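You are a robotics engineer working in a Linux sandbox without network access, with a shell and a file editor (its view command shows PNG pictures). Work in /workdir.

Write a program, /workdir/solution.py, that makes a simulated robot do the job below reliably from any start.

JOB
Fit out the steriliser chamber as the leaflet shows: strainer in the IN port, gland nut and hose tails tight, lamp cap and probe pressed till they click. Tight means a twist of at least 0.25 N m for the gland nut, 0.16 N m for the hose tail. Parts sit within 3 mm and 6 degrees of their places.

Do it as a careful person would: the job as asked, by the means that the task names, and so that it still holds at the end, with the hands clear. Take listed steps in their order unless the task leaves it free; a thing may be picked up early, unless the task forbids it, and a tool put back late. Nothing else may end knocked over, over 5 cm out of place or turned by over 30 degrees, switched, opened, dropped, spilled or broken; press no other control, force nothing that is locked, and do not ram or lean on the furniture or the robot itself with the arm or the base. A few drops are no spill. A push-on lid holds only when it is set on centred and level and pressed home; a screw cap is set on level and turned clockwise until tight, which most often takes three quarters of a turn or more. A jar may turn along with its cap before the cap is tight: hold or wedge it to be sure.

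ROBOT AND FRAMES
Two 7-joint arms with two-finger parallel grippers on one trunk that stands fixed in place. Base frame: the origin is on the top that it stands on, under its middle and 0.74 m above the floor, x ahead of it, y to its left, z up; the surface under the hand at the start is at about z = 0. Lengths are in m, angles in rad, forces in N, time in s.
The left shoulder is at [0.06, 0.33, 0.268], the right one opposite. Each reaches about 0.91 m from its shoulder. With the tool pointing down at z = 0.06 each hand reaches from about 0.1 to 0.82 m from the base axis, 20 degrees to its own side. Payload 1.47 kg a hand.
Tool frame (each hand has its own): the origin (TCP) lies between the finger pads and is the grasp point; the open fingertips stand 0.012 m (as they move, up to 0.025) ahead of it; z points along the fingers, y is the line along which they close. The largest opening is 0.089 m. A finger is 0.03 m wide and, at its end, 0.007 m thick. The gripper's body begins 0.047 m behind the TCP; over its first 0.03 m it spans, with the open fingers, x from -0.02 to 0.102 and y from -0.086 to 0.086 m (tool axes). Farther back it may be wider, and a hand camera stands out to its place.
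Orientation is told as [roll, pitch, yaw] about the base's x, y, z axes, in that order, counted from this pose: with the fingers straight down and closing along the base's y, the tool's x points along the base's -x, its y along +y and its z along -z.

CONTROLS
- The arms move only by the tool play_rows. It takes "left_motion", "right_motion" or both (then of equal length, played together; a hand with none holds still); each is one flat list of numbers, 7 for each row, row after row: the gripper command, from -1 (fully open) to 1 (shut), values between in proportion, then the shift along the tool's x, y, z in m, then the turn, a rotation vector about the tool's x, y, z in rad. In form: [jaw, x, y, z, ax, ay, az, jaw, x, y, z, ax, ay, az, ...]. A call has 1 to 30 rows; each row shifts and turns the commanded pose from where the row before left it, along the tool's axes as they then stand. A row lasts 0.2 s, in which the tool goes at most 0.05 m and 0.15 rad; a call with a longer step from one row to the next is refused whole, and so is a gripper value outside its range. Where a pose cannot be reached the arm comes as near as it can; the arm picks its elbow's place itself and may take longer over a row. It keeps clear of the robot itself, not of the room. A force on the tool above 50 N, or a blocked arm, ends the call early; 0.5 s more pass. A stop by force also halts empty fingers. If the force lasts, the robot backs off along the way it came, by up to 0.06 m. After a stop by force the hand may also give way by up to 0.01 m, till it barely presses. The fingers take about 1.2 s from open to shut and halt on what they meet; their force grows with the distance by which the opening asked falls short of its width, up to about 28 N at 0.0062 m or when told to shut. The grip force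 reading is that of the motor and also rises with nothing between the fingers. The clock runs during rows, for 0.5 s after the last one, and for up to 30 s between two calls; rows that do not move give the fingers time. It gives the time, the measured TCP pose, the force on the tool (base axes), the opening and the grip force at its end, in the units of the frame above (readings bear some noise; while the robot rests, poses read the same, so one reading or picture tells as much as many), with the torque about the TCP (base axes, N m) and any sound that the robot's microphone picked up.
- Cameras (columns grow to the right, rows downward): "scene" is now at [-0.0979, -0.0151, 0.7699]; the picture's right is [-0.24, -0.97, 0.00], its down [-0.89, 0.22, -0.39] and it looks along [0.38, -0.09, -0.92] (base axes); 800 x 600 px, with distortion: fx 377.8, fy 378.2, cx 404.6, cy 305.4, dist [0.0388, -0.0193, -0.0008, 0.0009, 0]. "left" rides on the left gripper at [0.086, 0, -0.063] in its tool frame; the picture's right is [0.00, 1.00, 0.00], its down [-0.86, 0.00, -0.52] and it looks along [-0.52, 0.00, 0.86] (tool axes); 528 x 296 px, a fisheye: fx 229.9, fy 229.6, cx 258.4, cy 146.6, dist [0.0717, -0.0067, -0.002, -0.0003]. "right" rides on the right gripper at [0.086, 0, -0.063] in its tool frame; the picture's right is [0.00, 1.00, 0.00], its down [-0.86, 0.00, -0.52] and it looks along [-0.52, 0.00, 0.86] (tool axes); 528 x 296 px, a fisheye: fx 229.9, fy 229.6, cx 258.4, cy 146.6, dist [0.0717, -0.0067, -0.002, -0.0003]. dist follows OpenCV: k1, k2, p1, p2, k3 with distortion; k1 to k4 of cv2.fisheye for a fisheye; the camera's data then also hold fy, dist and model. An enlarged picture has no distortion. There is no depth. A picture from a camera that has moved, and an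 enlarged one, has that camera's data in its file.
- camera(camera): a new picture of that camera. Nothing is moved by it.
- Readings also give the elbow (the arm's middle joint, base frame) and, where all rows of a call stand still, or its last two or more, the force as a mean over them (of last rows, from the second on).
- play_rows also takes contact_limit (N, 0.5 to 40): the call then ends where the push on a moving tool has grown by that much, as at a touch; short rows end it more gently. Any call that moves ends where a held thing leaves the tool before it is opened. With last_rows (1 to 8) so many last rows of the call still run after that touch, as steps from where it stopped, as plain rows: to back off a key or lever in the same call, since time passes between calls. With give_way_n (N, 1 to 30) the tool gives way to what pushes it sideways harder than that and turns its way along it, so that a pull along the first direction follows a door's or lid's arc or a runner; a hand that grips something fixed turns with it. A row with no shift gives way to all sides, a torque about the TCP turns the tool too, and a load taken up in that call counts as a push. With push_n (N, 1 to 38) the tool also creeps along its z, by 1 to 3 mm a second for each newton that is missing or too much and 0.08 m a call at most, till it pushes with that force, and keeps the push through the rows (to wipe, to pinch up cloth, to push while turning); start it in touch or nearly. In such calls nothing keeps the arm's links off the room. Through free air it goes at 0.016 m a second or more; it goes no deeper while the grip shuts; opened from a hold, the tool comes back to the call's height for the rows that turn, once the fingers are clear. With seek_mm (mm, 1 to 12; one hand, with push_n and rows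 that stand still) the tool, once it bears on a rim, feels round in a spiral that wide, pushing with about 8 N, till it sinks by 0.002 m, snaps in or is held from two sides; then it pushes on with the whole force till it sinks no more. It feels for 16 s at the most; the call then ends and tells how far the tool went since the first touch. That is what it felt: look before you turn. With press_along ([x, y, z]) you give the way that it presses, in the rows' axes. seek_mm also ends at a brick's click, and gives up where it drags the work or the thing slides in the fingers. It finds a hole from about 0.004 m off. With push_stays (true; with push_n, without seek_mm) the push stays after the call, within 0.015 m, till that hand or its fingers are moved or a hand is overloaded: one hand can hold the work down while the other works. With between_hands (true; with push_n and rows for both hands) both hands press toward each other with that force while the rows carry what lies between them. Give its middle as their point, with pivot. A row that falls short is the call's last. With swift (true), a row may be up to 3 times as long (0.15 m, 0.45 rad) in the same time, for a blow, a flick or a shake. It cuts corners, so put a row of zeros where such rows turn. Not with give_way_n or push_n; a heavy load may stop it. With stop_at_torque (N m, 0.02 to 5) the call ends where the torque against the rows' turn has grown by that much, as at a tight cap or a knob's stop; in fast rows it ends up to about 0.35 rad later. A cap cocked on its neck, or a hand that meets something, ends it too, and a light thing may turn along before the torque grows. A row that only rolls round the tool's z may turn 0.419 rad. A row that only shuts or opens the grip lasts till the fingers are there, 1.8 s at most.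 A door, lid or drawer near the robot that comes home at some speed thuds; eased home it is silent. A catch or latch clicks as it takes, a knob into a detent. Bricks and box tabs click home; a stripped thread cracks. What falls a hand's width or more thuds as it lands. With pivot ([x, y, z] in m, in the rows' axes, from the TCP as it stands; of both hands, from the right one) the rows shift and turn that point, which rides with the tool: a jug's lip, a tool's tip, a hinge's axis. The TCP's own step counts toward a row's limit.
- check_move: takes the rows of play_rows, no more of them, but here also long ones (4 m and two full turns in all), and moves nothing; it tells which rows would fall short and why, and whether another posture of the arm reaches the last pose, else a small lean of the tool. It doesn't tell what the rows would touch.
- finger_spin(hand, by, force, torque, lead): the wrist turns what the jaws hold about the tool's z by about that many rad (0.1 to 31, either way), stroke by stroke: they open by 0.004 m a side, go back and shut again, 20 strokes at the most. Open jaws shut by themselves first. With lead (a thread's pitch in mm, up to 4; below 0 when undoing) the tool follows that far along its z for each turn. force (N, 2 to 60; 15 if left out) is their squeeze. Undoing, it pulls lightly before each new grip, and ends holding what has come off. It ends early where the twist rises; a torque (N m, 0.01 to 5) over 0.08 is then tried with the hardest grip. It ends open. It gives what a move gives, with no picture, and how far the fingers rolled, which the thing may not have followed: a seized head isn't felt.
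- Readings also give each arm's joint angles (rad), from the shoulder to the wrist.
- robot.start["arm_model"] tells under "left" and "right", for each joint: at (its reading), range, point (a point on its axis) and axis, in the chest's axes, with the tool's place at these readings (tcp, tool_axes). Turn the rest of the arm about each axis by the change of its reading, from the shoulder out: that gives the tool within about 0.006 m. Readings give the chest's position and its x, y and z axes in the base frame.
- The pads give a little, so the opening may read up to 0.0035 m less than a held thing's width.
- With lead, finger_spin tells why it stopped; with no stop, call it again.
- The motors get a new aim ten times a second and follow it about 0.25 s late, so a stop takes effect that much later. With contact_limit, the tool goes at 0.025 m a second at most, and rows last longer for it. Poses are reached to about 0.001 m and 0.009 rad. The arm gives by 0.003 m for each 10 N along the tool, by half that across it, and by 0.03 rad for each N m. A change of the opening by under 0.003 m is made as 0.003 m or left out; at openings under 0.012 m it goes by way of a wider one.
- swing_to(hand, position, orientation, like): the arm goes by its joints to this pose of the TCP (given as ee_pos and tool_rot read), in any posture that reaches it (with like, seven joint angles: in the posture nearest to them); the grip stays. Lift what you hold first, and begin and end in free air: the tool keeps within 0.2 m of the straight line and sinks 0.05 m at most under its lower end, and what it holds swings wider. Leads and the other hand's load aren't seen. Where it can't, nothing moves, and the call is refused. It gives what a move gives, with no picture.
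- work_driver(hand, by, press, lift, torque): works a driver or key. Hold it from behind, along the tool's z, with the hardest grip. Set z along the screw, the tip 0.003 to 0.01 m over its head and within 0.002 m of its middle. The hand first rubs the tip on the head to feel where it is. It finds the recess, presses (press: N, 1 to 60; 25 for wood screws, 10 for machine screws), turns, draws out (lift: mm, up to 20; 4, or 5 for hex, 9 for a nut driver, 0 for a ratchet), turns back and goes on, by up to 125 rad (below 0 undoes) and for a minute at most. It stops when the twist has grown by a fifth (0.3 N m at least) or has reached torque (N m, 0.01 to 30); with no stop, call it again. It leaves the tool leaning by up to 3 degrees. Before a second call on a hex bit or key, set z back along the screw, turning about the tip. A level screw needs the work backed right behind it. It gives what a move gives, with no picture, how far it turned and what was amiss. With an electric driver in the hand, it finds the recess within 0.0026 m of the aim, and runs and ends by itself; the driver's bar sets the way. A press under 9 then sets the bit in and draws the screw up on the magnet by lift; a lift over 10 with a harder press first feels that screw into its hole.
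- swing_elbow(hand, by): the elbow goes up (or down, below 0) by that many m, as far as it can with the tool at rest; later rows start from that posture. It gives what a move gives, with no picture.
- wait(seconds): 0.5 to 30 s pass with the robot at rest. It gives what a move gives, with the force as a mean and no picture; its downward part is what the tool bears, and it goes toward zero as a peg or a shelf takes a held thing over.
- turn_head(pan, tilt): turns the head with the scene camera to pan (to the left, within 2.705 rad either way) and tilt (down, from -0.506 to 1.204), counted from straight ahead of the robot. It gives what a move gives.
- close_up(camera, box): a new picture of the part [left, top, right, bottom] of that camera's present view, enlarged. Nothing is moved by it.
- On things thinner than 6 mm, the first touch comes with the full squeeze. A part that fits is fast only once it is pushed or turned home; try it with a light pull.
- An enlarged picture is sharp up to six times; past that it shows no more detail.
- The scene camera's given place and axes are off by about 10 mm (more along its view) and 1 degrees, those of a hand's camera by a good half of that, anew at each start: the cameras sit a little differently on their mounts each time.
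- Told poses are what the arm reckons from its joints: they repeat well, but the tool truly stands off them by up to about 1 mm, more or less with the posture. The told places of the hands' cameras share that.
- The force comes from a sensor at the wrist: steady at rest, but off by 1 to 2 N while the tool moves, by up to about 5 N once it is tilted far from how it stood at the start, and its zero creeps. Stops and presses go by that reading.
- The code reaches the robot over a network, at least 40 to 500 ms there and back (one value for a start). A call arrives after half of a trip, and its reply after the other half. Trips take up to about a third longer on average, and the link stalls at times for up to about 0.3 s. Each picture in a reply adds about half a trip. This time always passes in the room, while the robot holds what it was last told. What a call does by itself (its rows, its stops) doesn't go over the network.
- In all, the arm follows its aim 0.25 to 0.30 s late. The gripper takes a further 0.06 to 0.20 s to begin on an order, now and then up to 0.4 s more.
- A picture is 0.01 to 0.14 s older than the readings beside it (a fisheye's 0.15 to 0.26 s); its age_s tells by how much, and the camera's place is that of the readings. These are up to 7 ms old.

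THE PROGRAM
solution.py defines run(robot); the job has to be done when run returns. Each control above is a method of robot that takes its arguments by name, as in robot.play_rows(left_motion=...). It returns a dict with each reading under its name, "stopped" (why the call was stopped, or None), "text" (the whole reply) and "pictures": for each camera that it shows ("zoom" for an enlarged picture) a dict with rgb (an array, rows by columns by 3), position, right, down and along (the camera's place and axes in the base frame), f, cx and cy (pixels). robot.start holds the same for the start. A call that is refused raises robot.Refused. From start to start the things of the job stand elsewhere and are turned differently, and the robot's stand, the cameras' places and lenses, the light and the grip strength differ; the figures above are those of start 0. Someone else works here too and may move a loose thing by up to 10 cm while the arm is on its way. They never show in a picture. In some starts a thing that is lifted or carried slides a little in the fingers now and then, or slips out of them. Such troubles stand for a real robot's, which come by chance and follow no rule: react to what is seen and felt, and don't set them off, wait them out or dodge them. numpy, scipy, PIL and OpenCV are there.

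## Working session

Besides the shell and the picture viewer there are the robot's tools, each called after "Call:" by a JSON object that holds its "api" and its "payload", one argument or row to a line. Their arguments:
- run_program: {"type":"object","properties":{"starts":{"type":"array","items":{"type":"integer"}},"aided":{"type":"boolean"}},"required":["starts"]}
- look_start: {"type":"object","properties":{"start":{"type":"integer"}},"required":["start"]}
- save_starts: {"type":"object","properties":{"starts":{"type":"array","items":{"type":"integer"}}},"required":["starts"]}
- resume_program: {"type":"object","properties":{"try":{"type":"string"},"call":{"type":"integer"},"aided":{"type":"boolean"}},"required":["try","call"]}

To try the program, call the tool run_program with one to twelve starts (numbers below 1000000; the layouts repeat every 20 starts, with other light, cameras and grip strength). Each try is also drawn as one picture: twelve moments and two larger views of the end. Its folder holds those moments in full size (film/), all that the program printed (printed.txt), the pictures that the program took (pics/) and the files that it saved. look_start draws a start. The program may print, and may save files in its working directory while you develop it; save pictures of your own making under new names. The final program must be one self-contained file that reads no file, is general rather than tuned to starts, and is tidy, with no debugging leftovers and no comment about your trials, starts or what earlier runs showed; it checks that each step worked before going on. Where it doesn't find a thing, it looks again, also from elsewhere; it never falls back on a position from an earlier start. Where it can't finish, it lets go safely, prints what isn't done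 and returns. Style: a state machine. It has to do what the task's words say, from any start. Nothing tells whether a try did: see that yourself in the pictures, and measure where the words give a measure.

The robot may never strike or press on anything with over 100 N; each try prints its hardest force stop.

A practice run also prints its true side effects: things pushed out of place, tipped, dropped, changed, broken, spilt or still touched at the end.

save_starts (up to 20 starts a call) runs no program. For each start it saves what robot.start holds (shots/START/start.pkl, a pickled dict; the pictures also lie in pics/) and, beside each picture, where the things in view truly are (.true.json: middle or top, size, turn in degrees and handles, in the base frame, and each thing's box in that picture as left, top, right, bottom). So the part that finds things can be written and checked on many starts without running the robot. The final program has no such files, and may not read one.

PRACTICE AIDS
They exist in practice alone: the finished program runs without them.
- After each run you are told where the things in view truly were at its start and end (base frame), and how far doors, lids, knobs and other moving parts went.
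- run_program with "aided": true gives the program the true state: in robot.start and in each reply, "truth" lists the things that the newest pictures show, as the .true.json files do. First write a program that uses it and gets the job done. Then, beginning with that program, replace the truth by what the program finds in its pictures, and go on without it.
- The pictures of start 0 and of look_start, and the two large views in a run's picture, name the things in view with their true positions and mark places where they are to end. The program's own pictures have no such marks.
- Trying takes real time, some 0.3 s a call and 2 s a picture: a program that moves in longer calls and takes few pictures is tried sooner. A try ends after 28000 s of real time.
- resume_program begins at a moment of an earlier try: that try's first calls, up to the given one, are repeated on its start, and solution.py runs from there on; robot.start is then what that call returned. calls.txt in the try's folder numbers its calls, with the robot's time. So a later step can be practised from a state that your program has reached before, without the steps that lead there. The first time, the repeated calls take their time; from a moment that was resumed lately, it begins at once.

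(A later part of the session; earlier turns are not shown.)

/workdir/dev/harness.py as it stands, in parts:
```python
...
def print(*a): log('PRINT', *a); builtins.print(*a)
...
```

```bash
cd /workdir; cat src/l_job.py; sed -n 1,213p src/d_models.py | grep -n "STEPS" -A 22 | head -60
```

```text
# ---------------------------------------------------------------- the job

class State(enum.Enum):
    LOOK_ROUND = enum.auto()
    CALIBRATE = enum.auto()
    FIND_PARTS = enum.auto()
    CHOOSE = enum.auto()
    TAKE = enum.auto()
    SHOVE = enum.auto()
    SET_DOWN = enum.auto()
    INSERT = enum.auto()
    SCREW = enum.auto()
    PRESS = enum.auto()
    CHECK = enum.auto()
    RECOVER = enum.auto()
    LEAVE = enum.auto()
    DONE = enum.auto()


class Job:
    """The state machine: each state is the method of that name, and returns the next state."""

    PATIENCE = 14       # setbacks and new plans for one step of the leaflet

    def __init__(self, robot):
        self.rig = Rig(robot)
        self.world = World(self.rig)
        self.planner = Planner(self.world)
        self.eyes = Eyes(self.world, self.planner)
        self.scout = Scout(self.world, self.eyes)
        self.hands = Hands(self.world, self.planner, self.eyes)
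        self.calibrated = False
        self.crowded = None     # parts to be moved away before the chamber is built up beside them
        self.plan = None        # how the part in work is to be moved
        self.moving = None      # that part
        self.arm = None         # the arm that did the latest work
        self.place = None       # where the part of this step went in, once it is in the chamber
        self.finished = False   # whether it has since been tightened or has clicked
        self.tries = 0

    @property
    def index(self):
        return next((i for i, part in enumerate(self.world.parts) if not part.fitted), None)

    @property
    def step(self):
        return STEPS[self.index]

    @property
    def part(self):
        return self.world.parts[self.index]

    def run(self, state=State.LOOK_ROUND):
        while state is not State.DONE:
            try:
                state = getattr(self, state.name.lower())()
            except (Setback, self.rig.robot.Refused, ValueError) as setback:
                print(f"{state.name}: {setback}")
                self.learn_from(state, setback)
                self.tries += 1
                state = State.RECOVER
            except OutOfTime:
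                print(f"{state.name}: the time is up")
                state = State.LEAVE
            if self.tries > self.PATIENCE and state is not State.DONE:
                state = State.LEAVE

    def learn_from(self, state, setback):
        """Makes the planner shy of the pose at which something went wrong."""
        reach = {State.TAKE: "take", State.SHOVE: "take", State.SET_DOWN: "put", State.INSERT: "put"}.get(state)
        if reach:
            cost = 20 if isinstance(setback, Unreachable) else 0.7
            self.planner.shunned.append((self.plan.arm, getattr(self.plan, reach).tool, cost))
        elif state in (State.SCREW, State.PRESS) and isinstance(setback, Unreachable):
            self.arm = self.rig.other(self.arm)

    def look_round(self):
        self.scout.look_round()
        return State.CALIBRATE

    def calibrate(self):
        for arm in self.rig.arms:
            self.eyes.calibrate(arm)
            self.world.park(arm)
        self.scout.calibrate()
        self.calibrated = True
        return State.FIND_PARTS

    def find_parts(self):
        if self.scout.find_parts(self.part):
            return State.CHOOSE
        self.tries += 3
        if self.part.kind in self.world.dropped:
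            self.place = seat_of(self.step, self.arm.chamber)[:3, 3]    # it may be in the chamber after all
        raise Setback(f"the {self.part.kind.name} is not to be found")

    def choose(self):
        if self.index is None:
            return State.LEAVE
        if self.part.frame is None:
            return State.FIND_PARTS
        if self.crowded is None:
            self.crowded = [part for part in self.world.parts[self.index + 1:]
                            if part.frame is not None and not part.in_block and self.planner.hemmed_in(part)]
        self.plan = None
        while self.crowded and not self.plan:
            self.moving = self.crowded[-1]
            if self.moving.frame is not None and not self.moving.moves and self.tries < 6:
                self.plan = self.planner.plan(self.moving)
            if not self.plan:
                self.crowded.pop()
        if not self.plan:
            self.moving, self.plan = self.part, self.planner.plan(self.part, self.step)
        if not self.plan:
            self.tries += 2
            self.planner.shunned.clear()
            raise Setback(f"there is no way to take the {self.part.kind.name}")
        self.arm = self.plan.arm
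        return State.TAKE

    def take(self):
        if not self.hands.approach(self.moving, self.plan):
            self.tries += 1
            return State.CHOOSE
        if self.plan.shove is not None:
            return State.SHOVE
        self.hands.take(self.moving, self.plan)
        return State.INSERT if self.plan.target.fits else State.SET_DOWN

    def shove(self):
        self.tries += 1
        self.hands.shove(self.moving, self.plan)
        return State.CHOOSE

    def set_down(self):
        self.hands.carry(self.arm, self.plan.put)
        self.hands.set_down(self.arm, self.plan.put)
        self.tries += self.moving.moves > 2
        return State.CHOOSE

    def insert(self):
        clicks = self.rig.clicks
        self.hands.carry(self.arm, self.plan.put)
        self.place = self.hands.insert(self.arm, self.step, self.plan.target.frames[0, 2, 3])
        self.finished = self.step.press and self.rig.clicks > clicks
        if self.step.torque:
            return State.SCREW
        self.hands.let_go(self.arm)
        return State.CHECK

    def screw(self):
        if not self.arm.part:
            self.hands.grip_in_place(self.arm, self.part)
        twist = self.hands.screw(self.arm, self.step, self.part, self.place)
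        print(f"The {self.part.kind.name} bears a twist of {twist:.2f} N m.")
        self.finished = True
        return State.CHECK

    def press(self):
        self.tries += 2
        if self.step.press:
            self.finished = self.hands.click_home(self.arm, self.step, self.part)
        elif self.step.kind is SEAL:
            self.hands.ease_on(self.arm, self.step, self.part)
        else:
            self.hands.nudge_down(self.arm, self.step, self.part)
        return State.CHECK

    def check(self):
        step, part = self.step, self.part
        self.world.park(self.rig.other(self.arm))
        part.frame = self.eyes.inspect_round(self.arm, step)
        if part.frame is None:
            self.place = None
            self.world.dropped[part.kind] = seat_of(step, self.world.chamber)[:3, 3]
            raise Setback(f"the {part.kind.name} is not in its place")
        seated = part.frame[2, 3] < step.home + 0.0025 and attitude(part.frame)[0] < 0.1
        if step.torque and not (self.finished and seated):
            self.tries += 4 * self.finished
            return State.SCREW
        if not self.finished and (step.press or not seated):
            return State.PRESS
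        part.fitted, part.frame = True, seat_of(step, self.world.chamber)
        self.world.dropped.pop(part.kind, None)
        self.place, self.finished, self.tries = None, False, 0
        return State.CHOOSE

    def recover(self):
        self.free_the_hands()
        if not self.calibrated:
            return State.LOOK_ROUND
        return State.FIND_PARTS if self.place is None else State.CHECK

    def free_the_hands(self):
        """Leaves what is held where it is safe, and draws the fingers up and away."""
        for arm in self.rig.arms:
            if arm.part and not arm.holding:
                self.world.dropped[arm.part.kind] = arm.tool[:3, 3]
                arm.part.frame = arm.part = None
            if arm.part and self.place is None:
                self.hands.put_back(arm, self.plan)
            if arm.part:
                self.hands.let_go(arm)
            if arm.tool[2, 3] < 0.2:
                arm.grip(max(arm.opening, arm.width + 0.008))
                feel_to(arm, shifted(arm.aim, UP * 0.06), 10, 0.005)

    def leave(self):
        self.rig.deadline = np.inf
        for action in (self.free_the_hands, self.scout.clear_the_view):
            try:
                action()
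            except (Setback, self.rig.robot.Refused) as setback:
                print(f"LEAVE: {setback}")
        undone = [step.name for step, part in zip(STEPS, self.world.parts) if not part.fitted]
        print("Not done: " + "; ".join(undone) if undone else "The chamber is fitted out.")
        return State.DONE


def run(robot):
    Job(robot).run()
177:STEPS = [Step("quartz sleeve in the neck", SLEEVE, NECK, 0.105, 0.095, 0.018, 0.018),
178-         Step("seal over the sleeve", SEAL, NECK, 0.118, 0.118, 0.112, 0.105),
179-         Step("gland nut tight", NUT, NECK, 0.118, 0.1045, 0.097, 0.097, torque=0.37, pitch=0.002),
180-         Step("lamp in the sleeve", LAMP, NECK, 0.119, 0.105, 0.022, 0.022),
181-         Step("lamp cap clicked on", CAP, NECK, 0.141, 0.132, 0.118, 0.118, press=True),
182-         Step("strainer in the IN port", STRAINER, IN_PORT, 0.056, 0.048, 0.0365, 0.034),
183-         Step("hose tail tight on IN", TAIL, IN_PORT, 0.066, 0.0545, 0.048, 0.048, torque=0.26, pitch=0.0015),
184-         Step("hose tail tight on OUT", TAIL, OUT_PORT, 0.090, 0.0885, 0.082, 0.082, torque=0.26, pitch=0.0015),
185-         Step("probe clicked in", PROBE, PROBE_PORT, 0.055, 0.051, 0.038, 0.034, press=True)]
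186-
187-
188-def seat_of(step, chamber):
189-    return chamber @ pose([*step.place, step.home])
190-
191-
192-@dataclass(eq=False)
193-class Part:
194-    kind: Kind
195-    frame: np.ndarray = None
196-    fitted: bool = False
197-    moves: int = 0      # how often it was set down on the table
198-
199-    @property
```

```bash
cd /workdir; ls runs/045_start45 runs/045_start44; grep -n "SCREWED" -B 26 runs/045_start45/log.txt | sed -n 1,60p | cut -c1-330
```

```text
runs/045_start44:
calls.txt
cp_100_insert.pkl
cp_107_check.pkl
cp_110_press.pkl
cp_117_check.pkl
cp_120_choose.pkl
cp_120_take.pkl
cp_135_choose.pkl
cp_135_take.pkl
cp_144_insert.pkl
cp_151_screw.pkl
cp_221_check.pkl
cp_224_choose.pkl
cp_224_take.pkl
cp_232_insert.pkl
cp_242_check.pkl
cp_245_choose.pkl
cp_245_take.pkl
cp_259_choose.pkl
cp_259_take.pkl
cp_268_insert.pkl
cp_276_check.pkl
cp_279_press.pkl
cp_288_check.pkl
cp_291_choose.pkl
cp_291_take.pkl
cp_299_insert.pkl
cp_307_check.pkl
cp_310_choose.pkl
cp_310_take.pkl
cp_324_choose.pkl
cp_324_take.pkl
cp_333_insert.pkl
cp_339_screw.pkl
cp_33_find_parts.pkl
cp_400_check.pkl
cp_403_choose.pkl
cp_403_take.pkl
cp_413_find_parts.pkl
cp_433_choose.pkl
cp_433_take.pkl
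cp_448_choose.pkl
cp_448_take.pkl
cp_457_insert.pkl
cp_464_screw.pkl
cp_525_check.pkl
cp_528_choose.pkl
cp_528_take.pkl
cp_52_choose.pkl
cp_52_take.pkl
cp_538_insert.pkl
cp_546_check.pkl
cp_549_press.pkl
cp_564_check.pkl
cp_567_choose.pkl
cp_65_choose.pkl
cp_65_take.pkl
cp_74_insert.pkl
cp_84_check.pkl
cp_87_choose.pkl
cp_87_take.pkl
film
film.png
log.txt
pics
pics.pkl
printed.txt
solution.py

runs/045_start45:
calls.txt
cp_100_check.pkl
cp_103_choose.pkl
cp_103_take.pkl
cp_112_insert.pkl
cp_118_screw.pkl
cp_167_check.pkl
cp_170_choose.pkl
cp_170_take.pkl
cp_178_insert.pkl
cp_188_check.pkl
cp_191_choose.pkl
cp_191_take.pkl
cp_200_insert.pkl
cp_208_check.pkl
cp_211_press.pkl
cp_219_check.pkl
cp_222_choose.pkl
cp_222_take.pkl
cp_232_insert.pkl
cp_240_check.pkl
cp_243_choose.pkl
cp_243_take.pkl
cp_258_choose.pkl
cp_258_take.pkl
cp_267_insert.pkl
cp_273_screw.pkl
cp_334_check.pkl
cp_337_choose.pkl
cp_337_take.pkl
cp_33_find_parts.pkl
cp_352_choose.pkl
cp_352_take.pkl
cp_362_insert.pkl
cp_368_screw.pkl
cp_421_check.pkl
cp_424_choose.pkl
cp_424_take.pkl
cp_434_insert.pkl
cp_443_check.pkl
cp_446_press.pkl
cp_463_check.pkl
cp_470_choose.pkl
cp_49_choose.pkl
cp_49_take.pkl
cp_57_insert.pkl
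cp_67_check.pkl
cp_70_choose.pkl
cp_70_take.pkl
cp_83_insert.pkl
cp_90_check.pkl
cp_93_press.pkl
film
film.png
log.txt
pics
pics.pkl
printed.txt
solution.py
162-  # 140 302.8 play_ r (29, [0.0, 0.0, 0.9], [0.0, 0.0, 2.85]) {'stop_at_torque': 0.12} p [319.5, -170.0, 125.1] [0.004, 0.003, 0.775] F [1.6, 1.0, -0.3] T [-0.01, 0.08, -0.01] w 0.0496 22.4 right joints allow a turn about the tool's z of: [1.047, -6.283]
163-  # 141 304.2 play_ r (1, [0.0, 0.0, 0.0], [0.0, 0.0, 0.0])  p [319.8, -170.0, 126.0] [0.004, 0.003, 0.775] F [-0.4, 0.0, -0.3] T [0.01, -0.06, -0.01] w 0.058 0.1 right joints allow a turn about the tool's z of: [1.047, -6.283]
164-  # 142 306.8 play_ r (9, [0.0, 0.0, 0.0], [0.0, 0.0, -2.85])  p [319.8, -170.0, 125.4] [0.0, 0.0, -2.654] F [-0.2, 0.0, -0.2] T [0.01, -0.04, -0.01] w 0.058 0.0 right joints allow a turn about the tool's z of: [3.84, -4.014]
165-  # 143 307.8 play_ r (1, [0.0, 0.0, 0.0], [0.0, 0.0, -0.0])  p [319.6, -170.0, 125.4] [0.0, 0.0, -2.658] F [-0.3, 0.2, -0.4] T [-0.03, -0.05, -0.01] w 0.058 0.2 right joints allow a turn about the tool's z of: [3.84, -4.014]
166-  # 144 309.8 play_ r (1, [0.0, 0.0, 0.0], [0.0, 0.0, 0.0])  p [319.6, -169.9, 125.5] [0.0, 0.0, -2.658] F [-0.4, 0.1, 0.1] T [-0.01, -0.04, 0.0] w 0.0492 27.0 right joints allow a turn about the tool's z of: [3.84, -4.014]
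167-  # 145 319.6 play_ r (29, [0.0, 0.0, 0.9], [0.0, 0.0, 2.85]) {'stop_at_torque': 0.12} p [320.0, -169.3, 124.5] [-0.004, 0.002, 0.779] F [1.4, 1.4, -3.0] T [-0.07, -0.05, 0.01] w 0.0492 27.8 right joints allow a turn about the tool's z of: [1.047, -6.283]
168-  # 146 321.6 play_ r (1, [0.0, 0.0, 0.0], [0.0, 0.0, 0.0])  p [320.1, -169.9, 125.6] [-0.004, 0.002, 0.779] F [-0.2, 0.0, -0.2] T [0.0, -0.04, -0.01] w 0.0584 0.0 right joints allow a turn about the tool's z of: [1.047, -6.283]
169-  # 147 324.3 play_ r (9, [0.0, 0.0, 0.0], [0.0, 0.0, -2.85])  p [320.3, -169.6, 126.1] [0.004, -0.004, -2.653] F [-0.6, 0.3, -0.1] T [-0.03, -0.08, -0.01] w 0.0584 0.0 right joints allow a turn about the tool's z of: [3.84, -4.014]
170-  # 148 325.2 play_ r (1, [0.0, 0.0, 0.0], [0.0, 0.0, -0.0])  p [320.0, -169.8, 125.7] [0.003, -0.004, -2.658] F [-0.5, 0.1, -0.1] T [-0.01, -0.08, -0.01] w 0.0584 0.1 right joints allow a turn about the tool's z of: [3.84, -4.014]
171-  # 149 327.4 play_ r (1, [0.0, 0.0, 0.0], [0.0, 0.0, 0.0])  p [319.9, -169.6, 125.8] [0.003, -0.004, -2.658] F [-0.6, 0.1, 0.2] T [0.02, -0.08, -0.01] w 0.0496 27.5 right joints allow a turn about the tool's z of: [3.84, -4.014]
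172-  # 150 335.0 play_ r (29, [0.0, 0.0, 0.9], [0.0, 0.0, 2.85]) {'stop_at_torque': 0.12} p [319.9, -169.3, 124.7] [0.0, 0.003, 0.775] F [0.2, 1.1, -0.2] T [-0.03, -0.02, 0.01] w 0.0496 26.6 right joints allow a turn about the tool's z of: [1.047, -6.283]
173-  # 151 336.2 play_ r (1, [0.0, 0.0, 0.0], [0.0, 0.0, 0.0])  p [320.2, -169.5, 125.8] [0.0, 0.003, 0.775] F [-0.5, 0.2, -0.2] T [-0.03, -0.07, -0.01] w 0.0584 0.1 right joints allow a turn about the tool's z of: [1.047, -6.283]
174-  # 152 338.8 play_ r (9, [0.0, 0.0, 0.0], [0.0, 0.0, -2.85])  p [319.9, -170.0, 125.6] [0.004, 0.0, -2.656] F [-0.4, 0.3, -0.3] T [-0.02, -0.06, -0.01] w 0.0584 0.0 right joints allow a turn about the tool's z of: [3.84, -4.014]
175-  # 153 339.8 play_ r (1, [0.0, 0.0, 0.0], [0.0, 0.0, -0.0])  p [320.0, -170.0, 125.8] [0.004, 0.0, -2.662] F [-0.5, 0.2, -0.2] T [-0.02, -0.07, -0.01] w 0.0584 0.0 right joints allow a turn about the tool's z of: [3.84, -4.014]
176-  # 154 341.9 play_ r (1, [0.0, 0.0, 0.0], [0.0, 0.0, 0.0])  p [319.9, -169.7, 126.0] [0.002, 0.0, -2.662] F [-0.4, 0.3, 0.0] T [-0.02, -0.06, -0.01] w 0.0496 27.1 right joints allow a turn about the tool's z of: [3.84, -4.014]
177-  # 155 343.4 play_ r (29, [0.0, 0.0, 0.0], [0.0, 0.0, 2.85]) {'stop_at_torque': 0.12} p [320.1, -169.6, 125.9] [0.002, 0.0, -2.855] F [0.1, 0.9, 0.0] T [-0.03, -0.04, -0.4] w 0.0496 27.1 right joints allow a turn about the tool's z of: [3.665, -4.189] | stopped in row 4 (right hand): the torque grew by the amount asked; the
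178-  # 156 344.8 play_ r (1, [0.0, 0.0, 0.0], [0.0, 0.0, 0.0])  p [320.0, -169.6, 125.9] [0.002, 0.0, -2.843] F [-0.3, 0.1, -0.3] T [-0.01, -0.05, -0.01] w 0.0584 0.1 right joints allow a turn about the tool's z of: [3.665, -4.189]
179-  # 157 345.8 play_ r (1, [0.0, 0.0, 0.0], [0.0, -0.0, -0.2])  p [320.0, -169.6, 125.8] [0.002, 0.0, -2.634] F [-0.5, 0.0, -0.3] T [0.0, -0.08, -0.01] w 0.0584 0.1 right joints allow a turn about the tool's z of: [3.84, -4.014]
180-  # 158 346.8 play_ r (1, [-0.3, 0.0, 2.3], [0.0, 0.0, 0.0])  p [320.0, -169.6, 123.7] [0.002, 0.0, -2.635] F [-0.3, 0.2, -0.1] T [-0.02, -0.05, -0.01] w 0.0584 0.0 right joints allow a turn about the tool's z of: [3.84, -4.014]
181-  # 159 348.8 play_ r (1, [0.0, 0.0, 0.0], [0.0, 0.0, 0.0])  p [320.0, -169.6, 123.8] [0.004, 0.0, -2.641] F [-0.3, 0.0, 0.4] T [0.34, 0.25, 0.04] w 0.0492 27.1 right joints allow a turn about the tool's z of: [3.84, -4.014]
182-  # 160 349.8 play_ r (1, [0.0, 0.0, 0.0], [0.0, 0.0, 0.03])  p [320.0, -169.6, 123.8] [0.004, 0.0, -2.66] F [-0.3, -0.1, 0.0] T [-0.01, -0.06, 0.26] w 0.0488 26.8 right joints allow a turn about the tool's z of: [3.84, -4.014]
183-  # 161 350.7 play_ r (1, [0.0, 0.0, 0.0], [0.0, 0.0, 0.03])  p [320.0, -169.6, 123.8] [0.003, 0.0, -2.688] F [-0.5, -0.1, 0.2] T [0.04, -0.05, 0.21] w 0.0488 26.0 right joints allow a turn about the tool's z of: [3.84, -4.014]
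184-  # 162 351.7 play_ r (1, [0.0, 0.0, 0.0], [0.0, 0.0, 0.03])  p [320.0, -169.5, 123.8] [0.003, 0.0, -2.709] F [-0.1, -0.2, -0.1] T [-0.12, -0.22, 0.54] w 0.0484 25.7 right joints allow a turn about the tool's z of: [3.665, -4.014]
185-  # 164 354.0 play_ r (1, [0.0, 0.0, 0.0], [0.0, 0.0, 0.03])  p [320.0, -169.5, 123.6] [0.005, 0.0, -2.737] F [0.1, -0.1, -0.1] T [-0.35, -0.3, 0.22] w 0.0484 25.6 right joints allow a turn about the tool's z of: [3.665, -4.014]
186-  # 165 355.0 play_ r (1, [0.0, 0.0, 0.0], [0.0, 0.0, 0.03])  p [320.0, -169.5, 123.5] [0.005, 0.002, -2.766] F [0.0, -0.2, -0.1] T [0.04, -0.01, 0.81] w 0.0484 25.8 right joints allow a turn about the tool's z of: [3.665, -4.014]
187-  # 167 357.6 play_ r (1, [0.0, 0.0, 0.0], [0.0, 0.0, 0.0])  p [320.1, -169.6, 123.3] [-0.003, 0.003, -2.791] F [-0.5, 0.1, -0.2] T [-0.01, -0.08, 0.0] w 0.0576 0.0 right joints allow a turn about the tool's z of: [3.665, -4.014]
188:SCREWED gland nut tight [18.95  0.56 -0.75  2.1 ]
--
364-  # 308 637.0 play_ r (1, [0.0, 0.0, 0.0], [0.0, 0.0, -0.0])  p [320.2, -90.2, 77.0] [-0.002, 0.002, -0.576] F [-0.7, -0.2, 0.4] T [0.04, -0.11, -0.01] w 0.0404 0.0 right joints allow a turn about the tool's z of: [4.887, -1.222]
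365-  # 309 639.2 play_ r (1, [0.0, 0.0, 0.0], [0.0, 0.0, 0.0])  p [320.0, -90.1, 76.9] [0.005, -0.002, -0.576] F [2.1, -0.4, 0.2] T [0.13, -0.28, 0.03] w 0.0316 28.0 right joints allow a turn about the tool's z of: [4.887, -1.222]
366-  # 310 644.2 play_ r (21, [0.0, 0.0, 0.5], [0.0, 0.0, 2.0]) {'stop_at_torque': 0.12} p [318.9, -90.0, 76.5] [0.004, -0.005, -2.578] F [-3.8, 0.2, 1.1] T [0.1, -0.1, 0.03] w 0.0316 27.2 right joints allow a turn about the tool's z of: [2.967, -3.316]
367-  # 311 645.6 play_ r (1, [0.0, 0.0, 0.0], [0.0, 0.0, 0.0])  p [319.2, -90.1, 76.4] [0.004, -0.002, -2.578] F [-0.7, -0.4, 0.5] T [0.08, -0.1, 0.01] w 0.0404 0.1 right joints allow a turn about the tool's z of: [2.967, -3.316]
368-  # 312 647.5 play_ r (6, [0.0, 0.0, 0.0], [0.0, 0.0, -2.0])  p [320.1, -89.9, 76.5] [0.003, 0.0, -0.571] F [-0.7, -0.4, 0.1] T [0.09, -0.1, 0.0] w 0.0404 0.0 right joints allow a turn about the tool's z of: [4.887, -1.222]
369-  # 313 648.6 play_ r (1, [0.0, 0.0, 0.0], [0.0, 0.0, -0.0])  p [319.9, -90.0, 76.5] [0.004, 0.0, -0.574] F [-0.7, -0.5, 0.1] T [0.09, -0.1, 0.0] w 0.0404 0.0 right joints allow a turn about the tool's z of: [4.887, -1.222]
370-  # 314 650.0 play_ r (1, [0.0, 0.0, 0.0], [0.0, 0.0, 0.0])  p [320.0, -89.9, 76.5] [0.004, 0.0, -0.574] F [-0.5, -0.2, 0.3] T [0.08, -0.08, 0.0] w 0.032 23.1 right joints allow a turn about the tool's z of: [4.887, -1.222]
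371-  # 315 656.0 play_ r (21, [0.0, 0.0, 0.5], [0.0, 0.0, 2.0]) {'stop_at_torque': 0.12} p [319.2, -89.9, 76.2] [0.002, -0.002, -2.576] F [-2.6, 1.0, -1.8] T [0.12, -0.07, -0.02] w 0.032 23.9 right joints allow a turn about the tool's z of: [2.967, -3.316]
372-  # 316 658.5 play_ r (1, [0.0, 0.0, 0.0], [0.0, 0.0, 0.0])  p [319.9, -89.6, 76.6] [0.0, -0.002, -2.576] F [-0.7, -0.5, 0.1] T [0.1, -0.09, 0.0] w 0.04 0.2 right joints allow a turn about the tool's z of: [2.967, -3.316]
373-  # 317 660.5 play_ r (6, [0.0, 0.0, 0.0], [0.0, 0.0, -2.0])  p [319.5, -90.0, 76.5] [0.002, 0.0, -0.572] F [-0.7, -0.4, -0.1] T [0.09, -0.08, -0.01] w 0.04 0.1 right joints allow a turn about the tool's z of: [4.887, -1.222]
374-  # 318 661.5 play_ r (1, [0.0, 0.0, 0.0], [0.0, 0.0, -0.0])  p [319.9, -89.9, 76.7] [0.002, -0.002, -0.577] F [-0.4, -0.5, 0.1] T [0.1, -0.06, 0.0] w 0.04 0.1 right joints allow a turn about the tool's z of: [4.887, -1.222]
375-  # 319 662.9 play_ r (1, [0.0, 0.0, 0.0], [0.0, 0.0, 0.0])  p [319.9, -89.8, 76.8] [0.002, -0.002, -0.577] F [-0.3, 0.0, 0.2] T [0.08, -0.07, 0.0] w 0.032 22.2 right joints allow a turn about the tool's z of: [4.887, -1.222]
376-  # 320 667.1 play_ r (21, [0.0, 0.0, 0.5], [0.0, 0.0, 2.0]) {'stop_at_torque': 0.12} p [319.4, -90.0, 76.3] [0.002, -0.002, -2.094] F [-1.0, -0.3, 0.1] T [0.08, -0.1, -0.15] w 0.032 23.0 right joints allow a turn about the tool's z of: [3.491, -2.793] | stopped in row 18 (right hand): the torque grew by the amount asked; th
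377-  # 321 668.5 play_ r (1, [0.0, 0.0, 0.0], [0.0, 0.0, 0.0])  p [319.4, -90.0, 76.2] [0.002, -0.002, -2.086] F [-0.7, -0.5, 0.0] T [0.09, -0.1, 0.0] w 0.04 0.1 right joints allow a turn about the tool's z of: [3.491, -2.793]
378-  # 322 670.3 play_ r (5, [0.0, 0.0, 0.0], [-0.0, 0.0, -1.52])  p [319.6, -90.3, 76.1] [0.002, 0.0, -0.56] F [-0.6, -0.6, 0.0] T [0.11, -0.08, 0.0] w 0.04 0.0 right joints allow a turn about the tool's z of: [4.887, -1.222]
379-  # 323 671.3 play_ r (1, [-0.4, 0.0, 0.5], [-0.0, 0.0, 0.0])  p [319.5, -90.1, 76.2] [0.002, 0.0, -0.564] F [-0.6, -0.6, 0.1] T [0.11, -0.09, 0.0] w 0.04 0.1 right joints allow a turn about the tool's z of: [4.887, -1.222]
380-  # 324 673.5 play_ r (1, [0.0, 0.0, 0.0], [0.0, 0.0, 0.0])  p [319.8, -89.8, 76.3] [0.003, 0.0, -0.564] F [-0.3, -0.2, 0.3] T [0.08, -0.08, 0.01] w 0.032 27.7 right joints allow a turn about the tool's z of: [4.887, -1.222]
381-  # 325 674.5 play_ r (1, [0.0, 0.0, 0.0], [0.0, 0.0, 0.03])  p [319.8, -89.8, 76.3] [0.004, 0.0, -0.585] F [-0.3, -0.5, 0.2] T [0.11, -0.1, 0.15] w 0.032 27.6 right joints allow a turn about the tool's z of: [4.887, -1.222]
382-  # 326 675.5 play_ r (1, [0.0, 0.0, 0.0], [0.0, 0.0, 0.03])  p [319.7, -89.8, 76.3] [0.005, -0.002, -0.613] F [-0.4, -0.6, 0.1] T [0.13, -0.08, 0.18] w 0.032 27.3 right joints allow a turn about the tool's z of: [4.887, -1.222]
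383-  # 327 676.5 play_ r (1, [0.0, 0.0, 0.0], [0.0, 0.0, 0.03])  p [319.8, -89.8, 76.2] [0.004, 0.0, -0.644] F [-1.2, -1.0, 0.3] T [0.28, -0.17, 0.19] w 0.032 27.2 right joints allow a turn about the tool's z of: [4.887, -1.222]
384-  # 328 677.4 play_ r (1, [0.0, 0.0, 0.0], [0.0, 0.0, 0.03])  p [319.8, -89.8, 76.2] [0.005, 0.0, -0.674] F [-0.5, -0.6, 0.0] T [0.12, -0.1, 0.21] w 0.032 27.4 right joints allow a turn about the tool's z of: [4.887, -1.222]
385-  # 329 678.4 play_ r (1, [0.0, 0.0, 0.0], [0.0, 0.0, 0.03])  p [319.7, -89.8, 76.2] [0.007, 0.0, -0.702] F [-0.8, -0.4, 0.1] T [0.08, -0.13, 0.21] w 0.032 27.7 right joints allow a turn about the tool's z of: [4.887, -1.396]
386-  # 330 679.5 play_ r (1, [0.0, 0.0, 0.0], [0.0, 0.0, 0.03])  p [319.8, -89.8, 76.2] [0.004, 0.0, -0.738] F [-1.2, -0.8, 0.3] T [0.2, -0.16, 0.24] w 0.032 27.6 right joints allow a turn about the tool's z of: [4.712, -1.396]
387-  # 331 680.5 play_ r (1, [0.0, 0.0, 0.0], [0.0, 0.0, 0.03])  p [319.8, -89.8, 76.2] [0.003, 0.0, -0.766] F [-0.6, -0.7, 0.1] T [0.12, -0.11, 0.25] w 0.032 27.7 right joints allow a turn about the tool's z of: [4.712, -1.396]
388-  # 332 681.5 play_ r (1, [0.0, 0.0, 0.0], [0.0, 0.0, 0.03])  p [319.7, -89.8, 76.2] [0.005, 0.0, -0.798] F [-0.3, -0.8, 0.2] T [0.11, -0.09, 0.29] w 0.032 27.4 right joints allow a turn about the tool's z of: [4.712, -1.396]
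389-  # 334 684.2 play_ r (1, [0.0, 0.0, 0.0], [0.0, 0.0, 0.0])  p [319.9, -89.8, 76.1] [0.002, 0.006, -0.806] F [-0.8, -0.5, 0.2] T [0.1, -0.11, -0.01] w 0.04 0.0 right joints allow a turn about the tool's z of: [4.712, -1.396]
390:SCREWED hose tail tight on IN [18.76  0.25 -1.    1.  ]
--
464-  # 395 826.3 play_ r (1, [0.0, 0.0, 0.0], [0.0, 0.0, 0.0])  p [319.9, -249.8, 113.8] [0.002, 0.002, 0.539] F [-0.7, -0.2, 0.0] T [0.05, -0.09, 0.01] w 0.04 0.0 right joints allow a turn about the tool's z of: [0.873, -6.283]
465-  # 396 828.6 play_ r (7, [0.0, 0.0, 0.0], [0.0, 0.0, -2.3])  p [319.6, -249.8, 113.8] [0.002, 0.002, 2.84] F [-0.4, -0.4, -0.1] T [0.07, -0.06, 0.01] w 0.04 0.2 right joints allow a turn about the tool's z of: [3.142, -4.538]
466-  # 397 829.6 play_ r (1, [0.3, -0.2, 2.8], [0.0, -0.0, 0.01])  p [320.2, -249.5, 111.5] [0.002, 0.002, 2.834] F [-0.5, -0.2, 0.2] T [0.05, -0.06, 0.01] w 0.04 0.0 right joints allow a turn about the tool's z of: [3.142, -4.538]
467-  # 398 830.6 play_ r (1, [0.0, 0.0, 0.0], [0.0, 0.0, 0.0])  p [320.2, -249.4, 111.6] [0.002, 0.002, 2.834] F [-0.5, -0.1, 0.2] T [0.03, -0.08, 0.01] w 0.04 0.0 right joints allow a turn about the tool's z of: [3.142, -4.538]
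```

```bash
cd /workdir; cp solution.py dev/final046.py; sed -n 150,170p runs/045_start45/calls.txt | cut -c1-200
cat > dev/t1.py <<'EOF'
import numpy as np
def run(robot):
    r = robot.start
    print({k: v for k, v in r.items() if k.startswith('right_')})
    def nut():
        t = robot.camera(camera='scene').get('truth') or []
        n = [q for q in t if q['name'] == 'gland nut']
        if not n:
            t = robot.camera(camera='right').get('truth') or []
            n = [q for q in t if q['name'] == 'gland nut']
        return n and {k: v for k, v in n[0].items() if k != 'box'}
    shut = 1 - 2 * 0.044 / 0.089
    opened = 1 - 2 * 0.058 / 0.089
    def row(jaw, a=0.0, n=1):
        return robot.play_rows(right_motion=[jaw, 0, 0, 0, 0, 0, a] * n)
    def show(tag, r):
        print(tag, r['time'], 'yaw', r['right_tool_rot'][2], 'j7', r['right_joint angles'][6], 'T', r['right_wrist_torque'], 'F', r['right_contact_force'], 'w', r['right_grip_width'], r['right_finger_force'], r.get('heard'), r['stopped'])
    print(nut())
    r = robot.wait(seconds=1); show('idle', r); print(r['text'])
    show('shut', row(shut))
    for i in range(22):
        if i: show(f'step {i}', row(shut, 0.03))
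        w = [robot.wait(seconds=0.5) for _ in range(8)]
        print('   waits', [q['right_wrist_torque'][2] for q in w], [q['right_tool_rot'][2] for q in w])
        print('   xy', [q['right_wrist_torque'][:2] for q in w])
        show('   wait3', robot.wait(seconds=3))
        r = row(shut, 0, 6); show('   still', r)
        if i == 3: print(r['text'])
        print('   ', nut())
        if np.mean([q['right_wrist_torque'][2] for q in w]) > 0.8: break
    show('open', row(opened))
    show('after', robot.wait(seconds=1))
    print(nut())
EOF
grep -n "squeeze" src/d_models.py | head -20; cp dev/t1.py solution.py; python3 -c "import ast;ast.parse(open('solution.py').read())"
```

```text
150 335.0 s play_rows
151 336.2 s play_rows
152 338.8 s play_rows
153 339.8 s play_rows
154 341.9 s play_rows
155 343.4 s play_rows
156 344.8 s play_rows
157 345.8 s play_rows
158 346.8 s play_rows
159 348.8 s play_rows
160 349.8 s play_rows
161 350.7 s play_rows
162 351.7 s play_rows
163 353.0 s wait
164 354.0 s play_rows
165 355.0 s play_rows
166 356.2 s wait
167 357.6 s play_rows
168 359.5 s play_rows
169 360.8 s wait
170 361.0 s close_up
83:    squeeze: float = 0.009
145:            0.033, (0, 0.008), 0.002, (0, LEVEL), squeeze=0.013)
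```

```bash
cd /workdir; sed -i 's/0.044 \/ 0.089/0.041 \/ 0.089/' dev/t1.py; cp dev/t1.py solution.py; grep -n "shut =" solution.py
```

```text
12:    shut = 1 - 2 * 0.041 / 0.089
```

Call:
{"api": "resume_program", "payload": {
  "try": "045_start45",
  "call": 158,
  "aided": true
}}

```text
start 45: the program ran to its end; ended at 739 s after 269 calls; force stops 0; side effects: none; picture: runs/047_start45/film.png
truly, at the start (base frame, m): quartz sleeve middle [0.194, 0.188, 0.056], turned -55.0 degrees; sleeve seal middle [0.334, -0.496, 0.004], turned 28.0 degrees; purple lamp middle [0.225, 0.143, 0.065], turned -55.0 degrees; inlet strainer middle [0.166, -0.022, 0.016], turned 2.0 degrees; gland nut middle [0.332, -0.324, 0.011], turned -142.0 degrees; lamp cap middle [0.172, -0.518, 0.016], turned -30.0 degrees; hose tail middle [0.181, -0.452, 0.016], turned 56.0 degrees; hose tail middle [0.212, -0.332, 0.016], turned -39.0 degrees; temperature probe middle [0.354, 0.036, 0.01], turned -104.0 degrees; leaflet middle [0.555, -0.24, 0.133], turned -93.0 degrees; lamp block middle [0.237, 0.127, 0.014], turned -55.0 degrees
truly, at the end (base frame, m): quartz sleeve middle [0.32, -0.171, 0.068], turned 4.0 degrees; sleeve seal middle [0.32, -0.17, 0.109], turned 34.0 degrees; purple lamp middle [0.225, 0.143, 0.065], turned -55.0 degrees; inlet strainer middle [0.166, -0.022, 0.016], turned 2.0 degrees; gland nut middle [0.32, -0.17, 0.108], turned -87.0 degrees; lamp cap middle [0.172, -0.518, 0.016], turned -30.0 degrees; hose tail middle [0.181, -0.452, 0.016], turned 56.0 degrees; hose tail middle [0.212, -0.332, 0.016], turned -39.0 degrees; temperature probe middle [0.354, 0.036, 0.01], turned -104.0 degrees; leaflet middle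 [0.555, -0.24, 0.133], turned -93.0 degrees; lamp block middle [0.237, 0.127, 0.014], turned -55.0 degrees
e': [0.32, -0.17, 0.108], 'size': [0.05, 0.05, 0.022], 'yaw': -88.0, 'tilt': 0, 'foot_top_z': [0.097, 0.119]}
step 19 683.4 yaw 3.084 j7 0.602 T [-0.21, -0.14, 0.06] F [-1.0, -0.3, 0.0] w 0.0496 27.9 None None
   waits [-0.15, 0.13, -0.36, 0.16, 0.08, -0.37, -0.36, 0.1] [3.079, 3.075, 3.073, 3.072, 3.07, 3.07, 3.07, 3.068]
   xy [[-0.09, -0.1], [0.23, -0.01], [-0.44, -0.08], [0.63, 0.03], [0.27, 0.0], [-0.41, -0.04], [-0.42, -0.05], [0.66, 0.04]]
   wait3 697.3 yaw 3.068 j7 0.613 T [-0.44, -0.07, -0.4] F [-2.9, 1.0, -0.1] w 0.0496 28.1 None None
   still 699.3 yaw 3.068 j7 0.613 T [0.62, 0.04, 0.09] F [-3.1, -0.3, -0.1] w 0.0496 28.2 None None
    {'name': 'gland nut', 'centre': [0.32, -0.17, 0.108], 'size': [0.05, 0.05, 0.022], 'yaw': -88.0, 'tilt': 0, 'foot_top_z': [0.097, 0.119]}
step 20 700.8 yaw 3.056 j7 0.625 T [0.06, -0.08, 0.43] F [-0.5, -0.5, -0.4] w 0.0496 27.6 None None
   waits [-0.05, 0.05, -0.23, -0.27, -0.39, -0.4, 0.0, 0.01] [3.045, 3.04, 3.039, 3.037, 3.037, 3.037, 3.037, 3.037]
   xy [[-0.35, -0.17], [0.0, -0.06], [0.11, -0.09], [0.13, -0.09], [-0.46, -0.11], [-0.44, -0.11], [0.63, -0.03], [0.63, -0.04]]
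   wait3 714.6 yaw 3.037 j7 0.642 T [0.12, -0.07, -0.29] F [-1.0, -0.4, -0.2] w 0.0492 27.6 None None
   still 716.6 yaw 3.037 j7 0.642 T [0.11, -0.07, -0.3] F [-1.1, -0.3, -0.2] w 0.0492 28.3 None None
    {'name': 'gland nut', 'centre': [0.32, -0.17, 0.108], 'size': [0.05, 0.05, 0.022], 'yaw': -88.0, 'tilt': 0, 'foot_top_z': [0.097, 0.119]}
step 21 718.8 yaw 3.019 j7 0.658 T [0.23, -0.07, 0.19] F [-1.6, -1.7, 2.4] w 0.0492 28.0 None None
   waits [-0.1, -0.03, -0.32, -0.36, -0.43, -0.37, -0.39, -0.47] [3.014, 3.011, 3.007, 3.007, 3.005, 3.005, 3.005, 3.005]
   xy [[0.04, -0.1], [-0.05, -0.09], [0.06, -0.1], [0.08, -0.1], [-0.44, -0.14], [0.08, -0.12], [0.11, -0.11], [-0.48, -0.15]]
   wait3 732.7 yaw 3.005 j7 0.67 T [0.61, -0.04, -0.06] F [0.2, -0.9, -0.1] w 0.0492 27.3 None None
   still 734.8 yaw 3.005 j7 0.67 T [0.01, -0.09, -0.19] F [0.0, 0.3, -0.2] w 0.0492 27.3 None None
    {'name': 'gland nut', 'centre': [0.32, -0.17, 0.108], 'size': [0.05, 0.05, 0.022], 'yaw': -87.0, 'tilt': 0, 'foot_top_z': [0.097, 0.119]}
open 736.6 yaw 3.014 j7 0.661 T [0.06, -0.09, 0.0] F [-0.7, -0.3, 0.0] w 0.058 0.0 None None
after 738.5 yaw 3.014 j7 0.663 T [0.05, -0.09, 0.01] F [-0.7, -0.3, 0.0] w 0.058 0.0 None None
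{'name': 'gland nut', 'centre': [0.32, -0.17, 0.108], 'size': [0.05, 0.05, 0.022], 'yaw': -87.0, 'tilt': 0, 'foot_top_z': [0.097, 0.119]}
```

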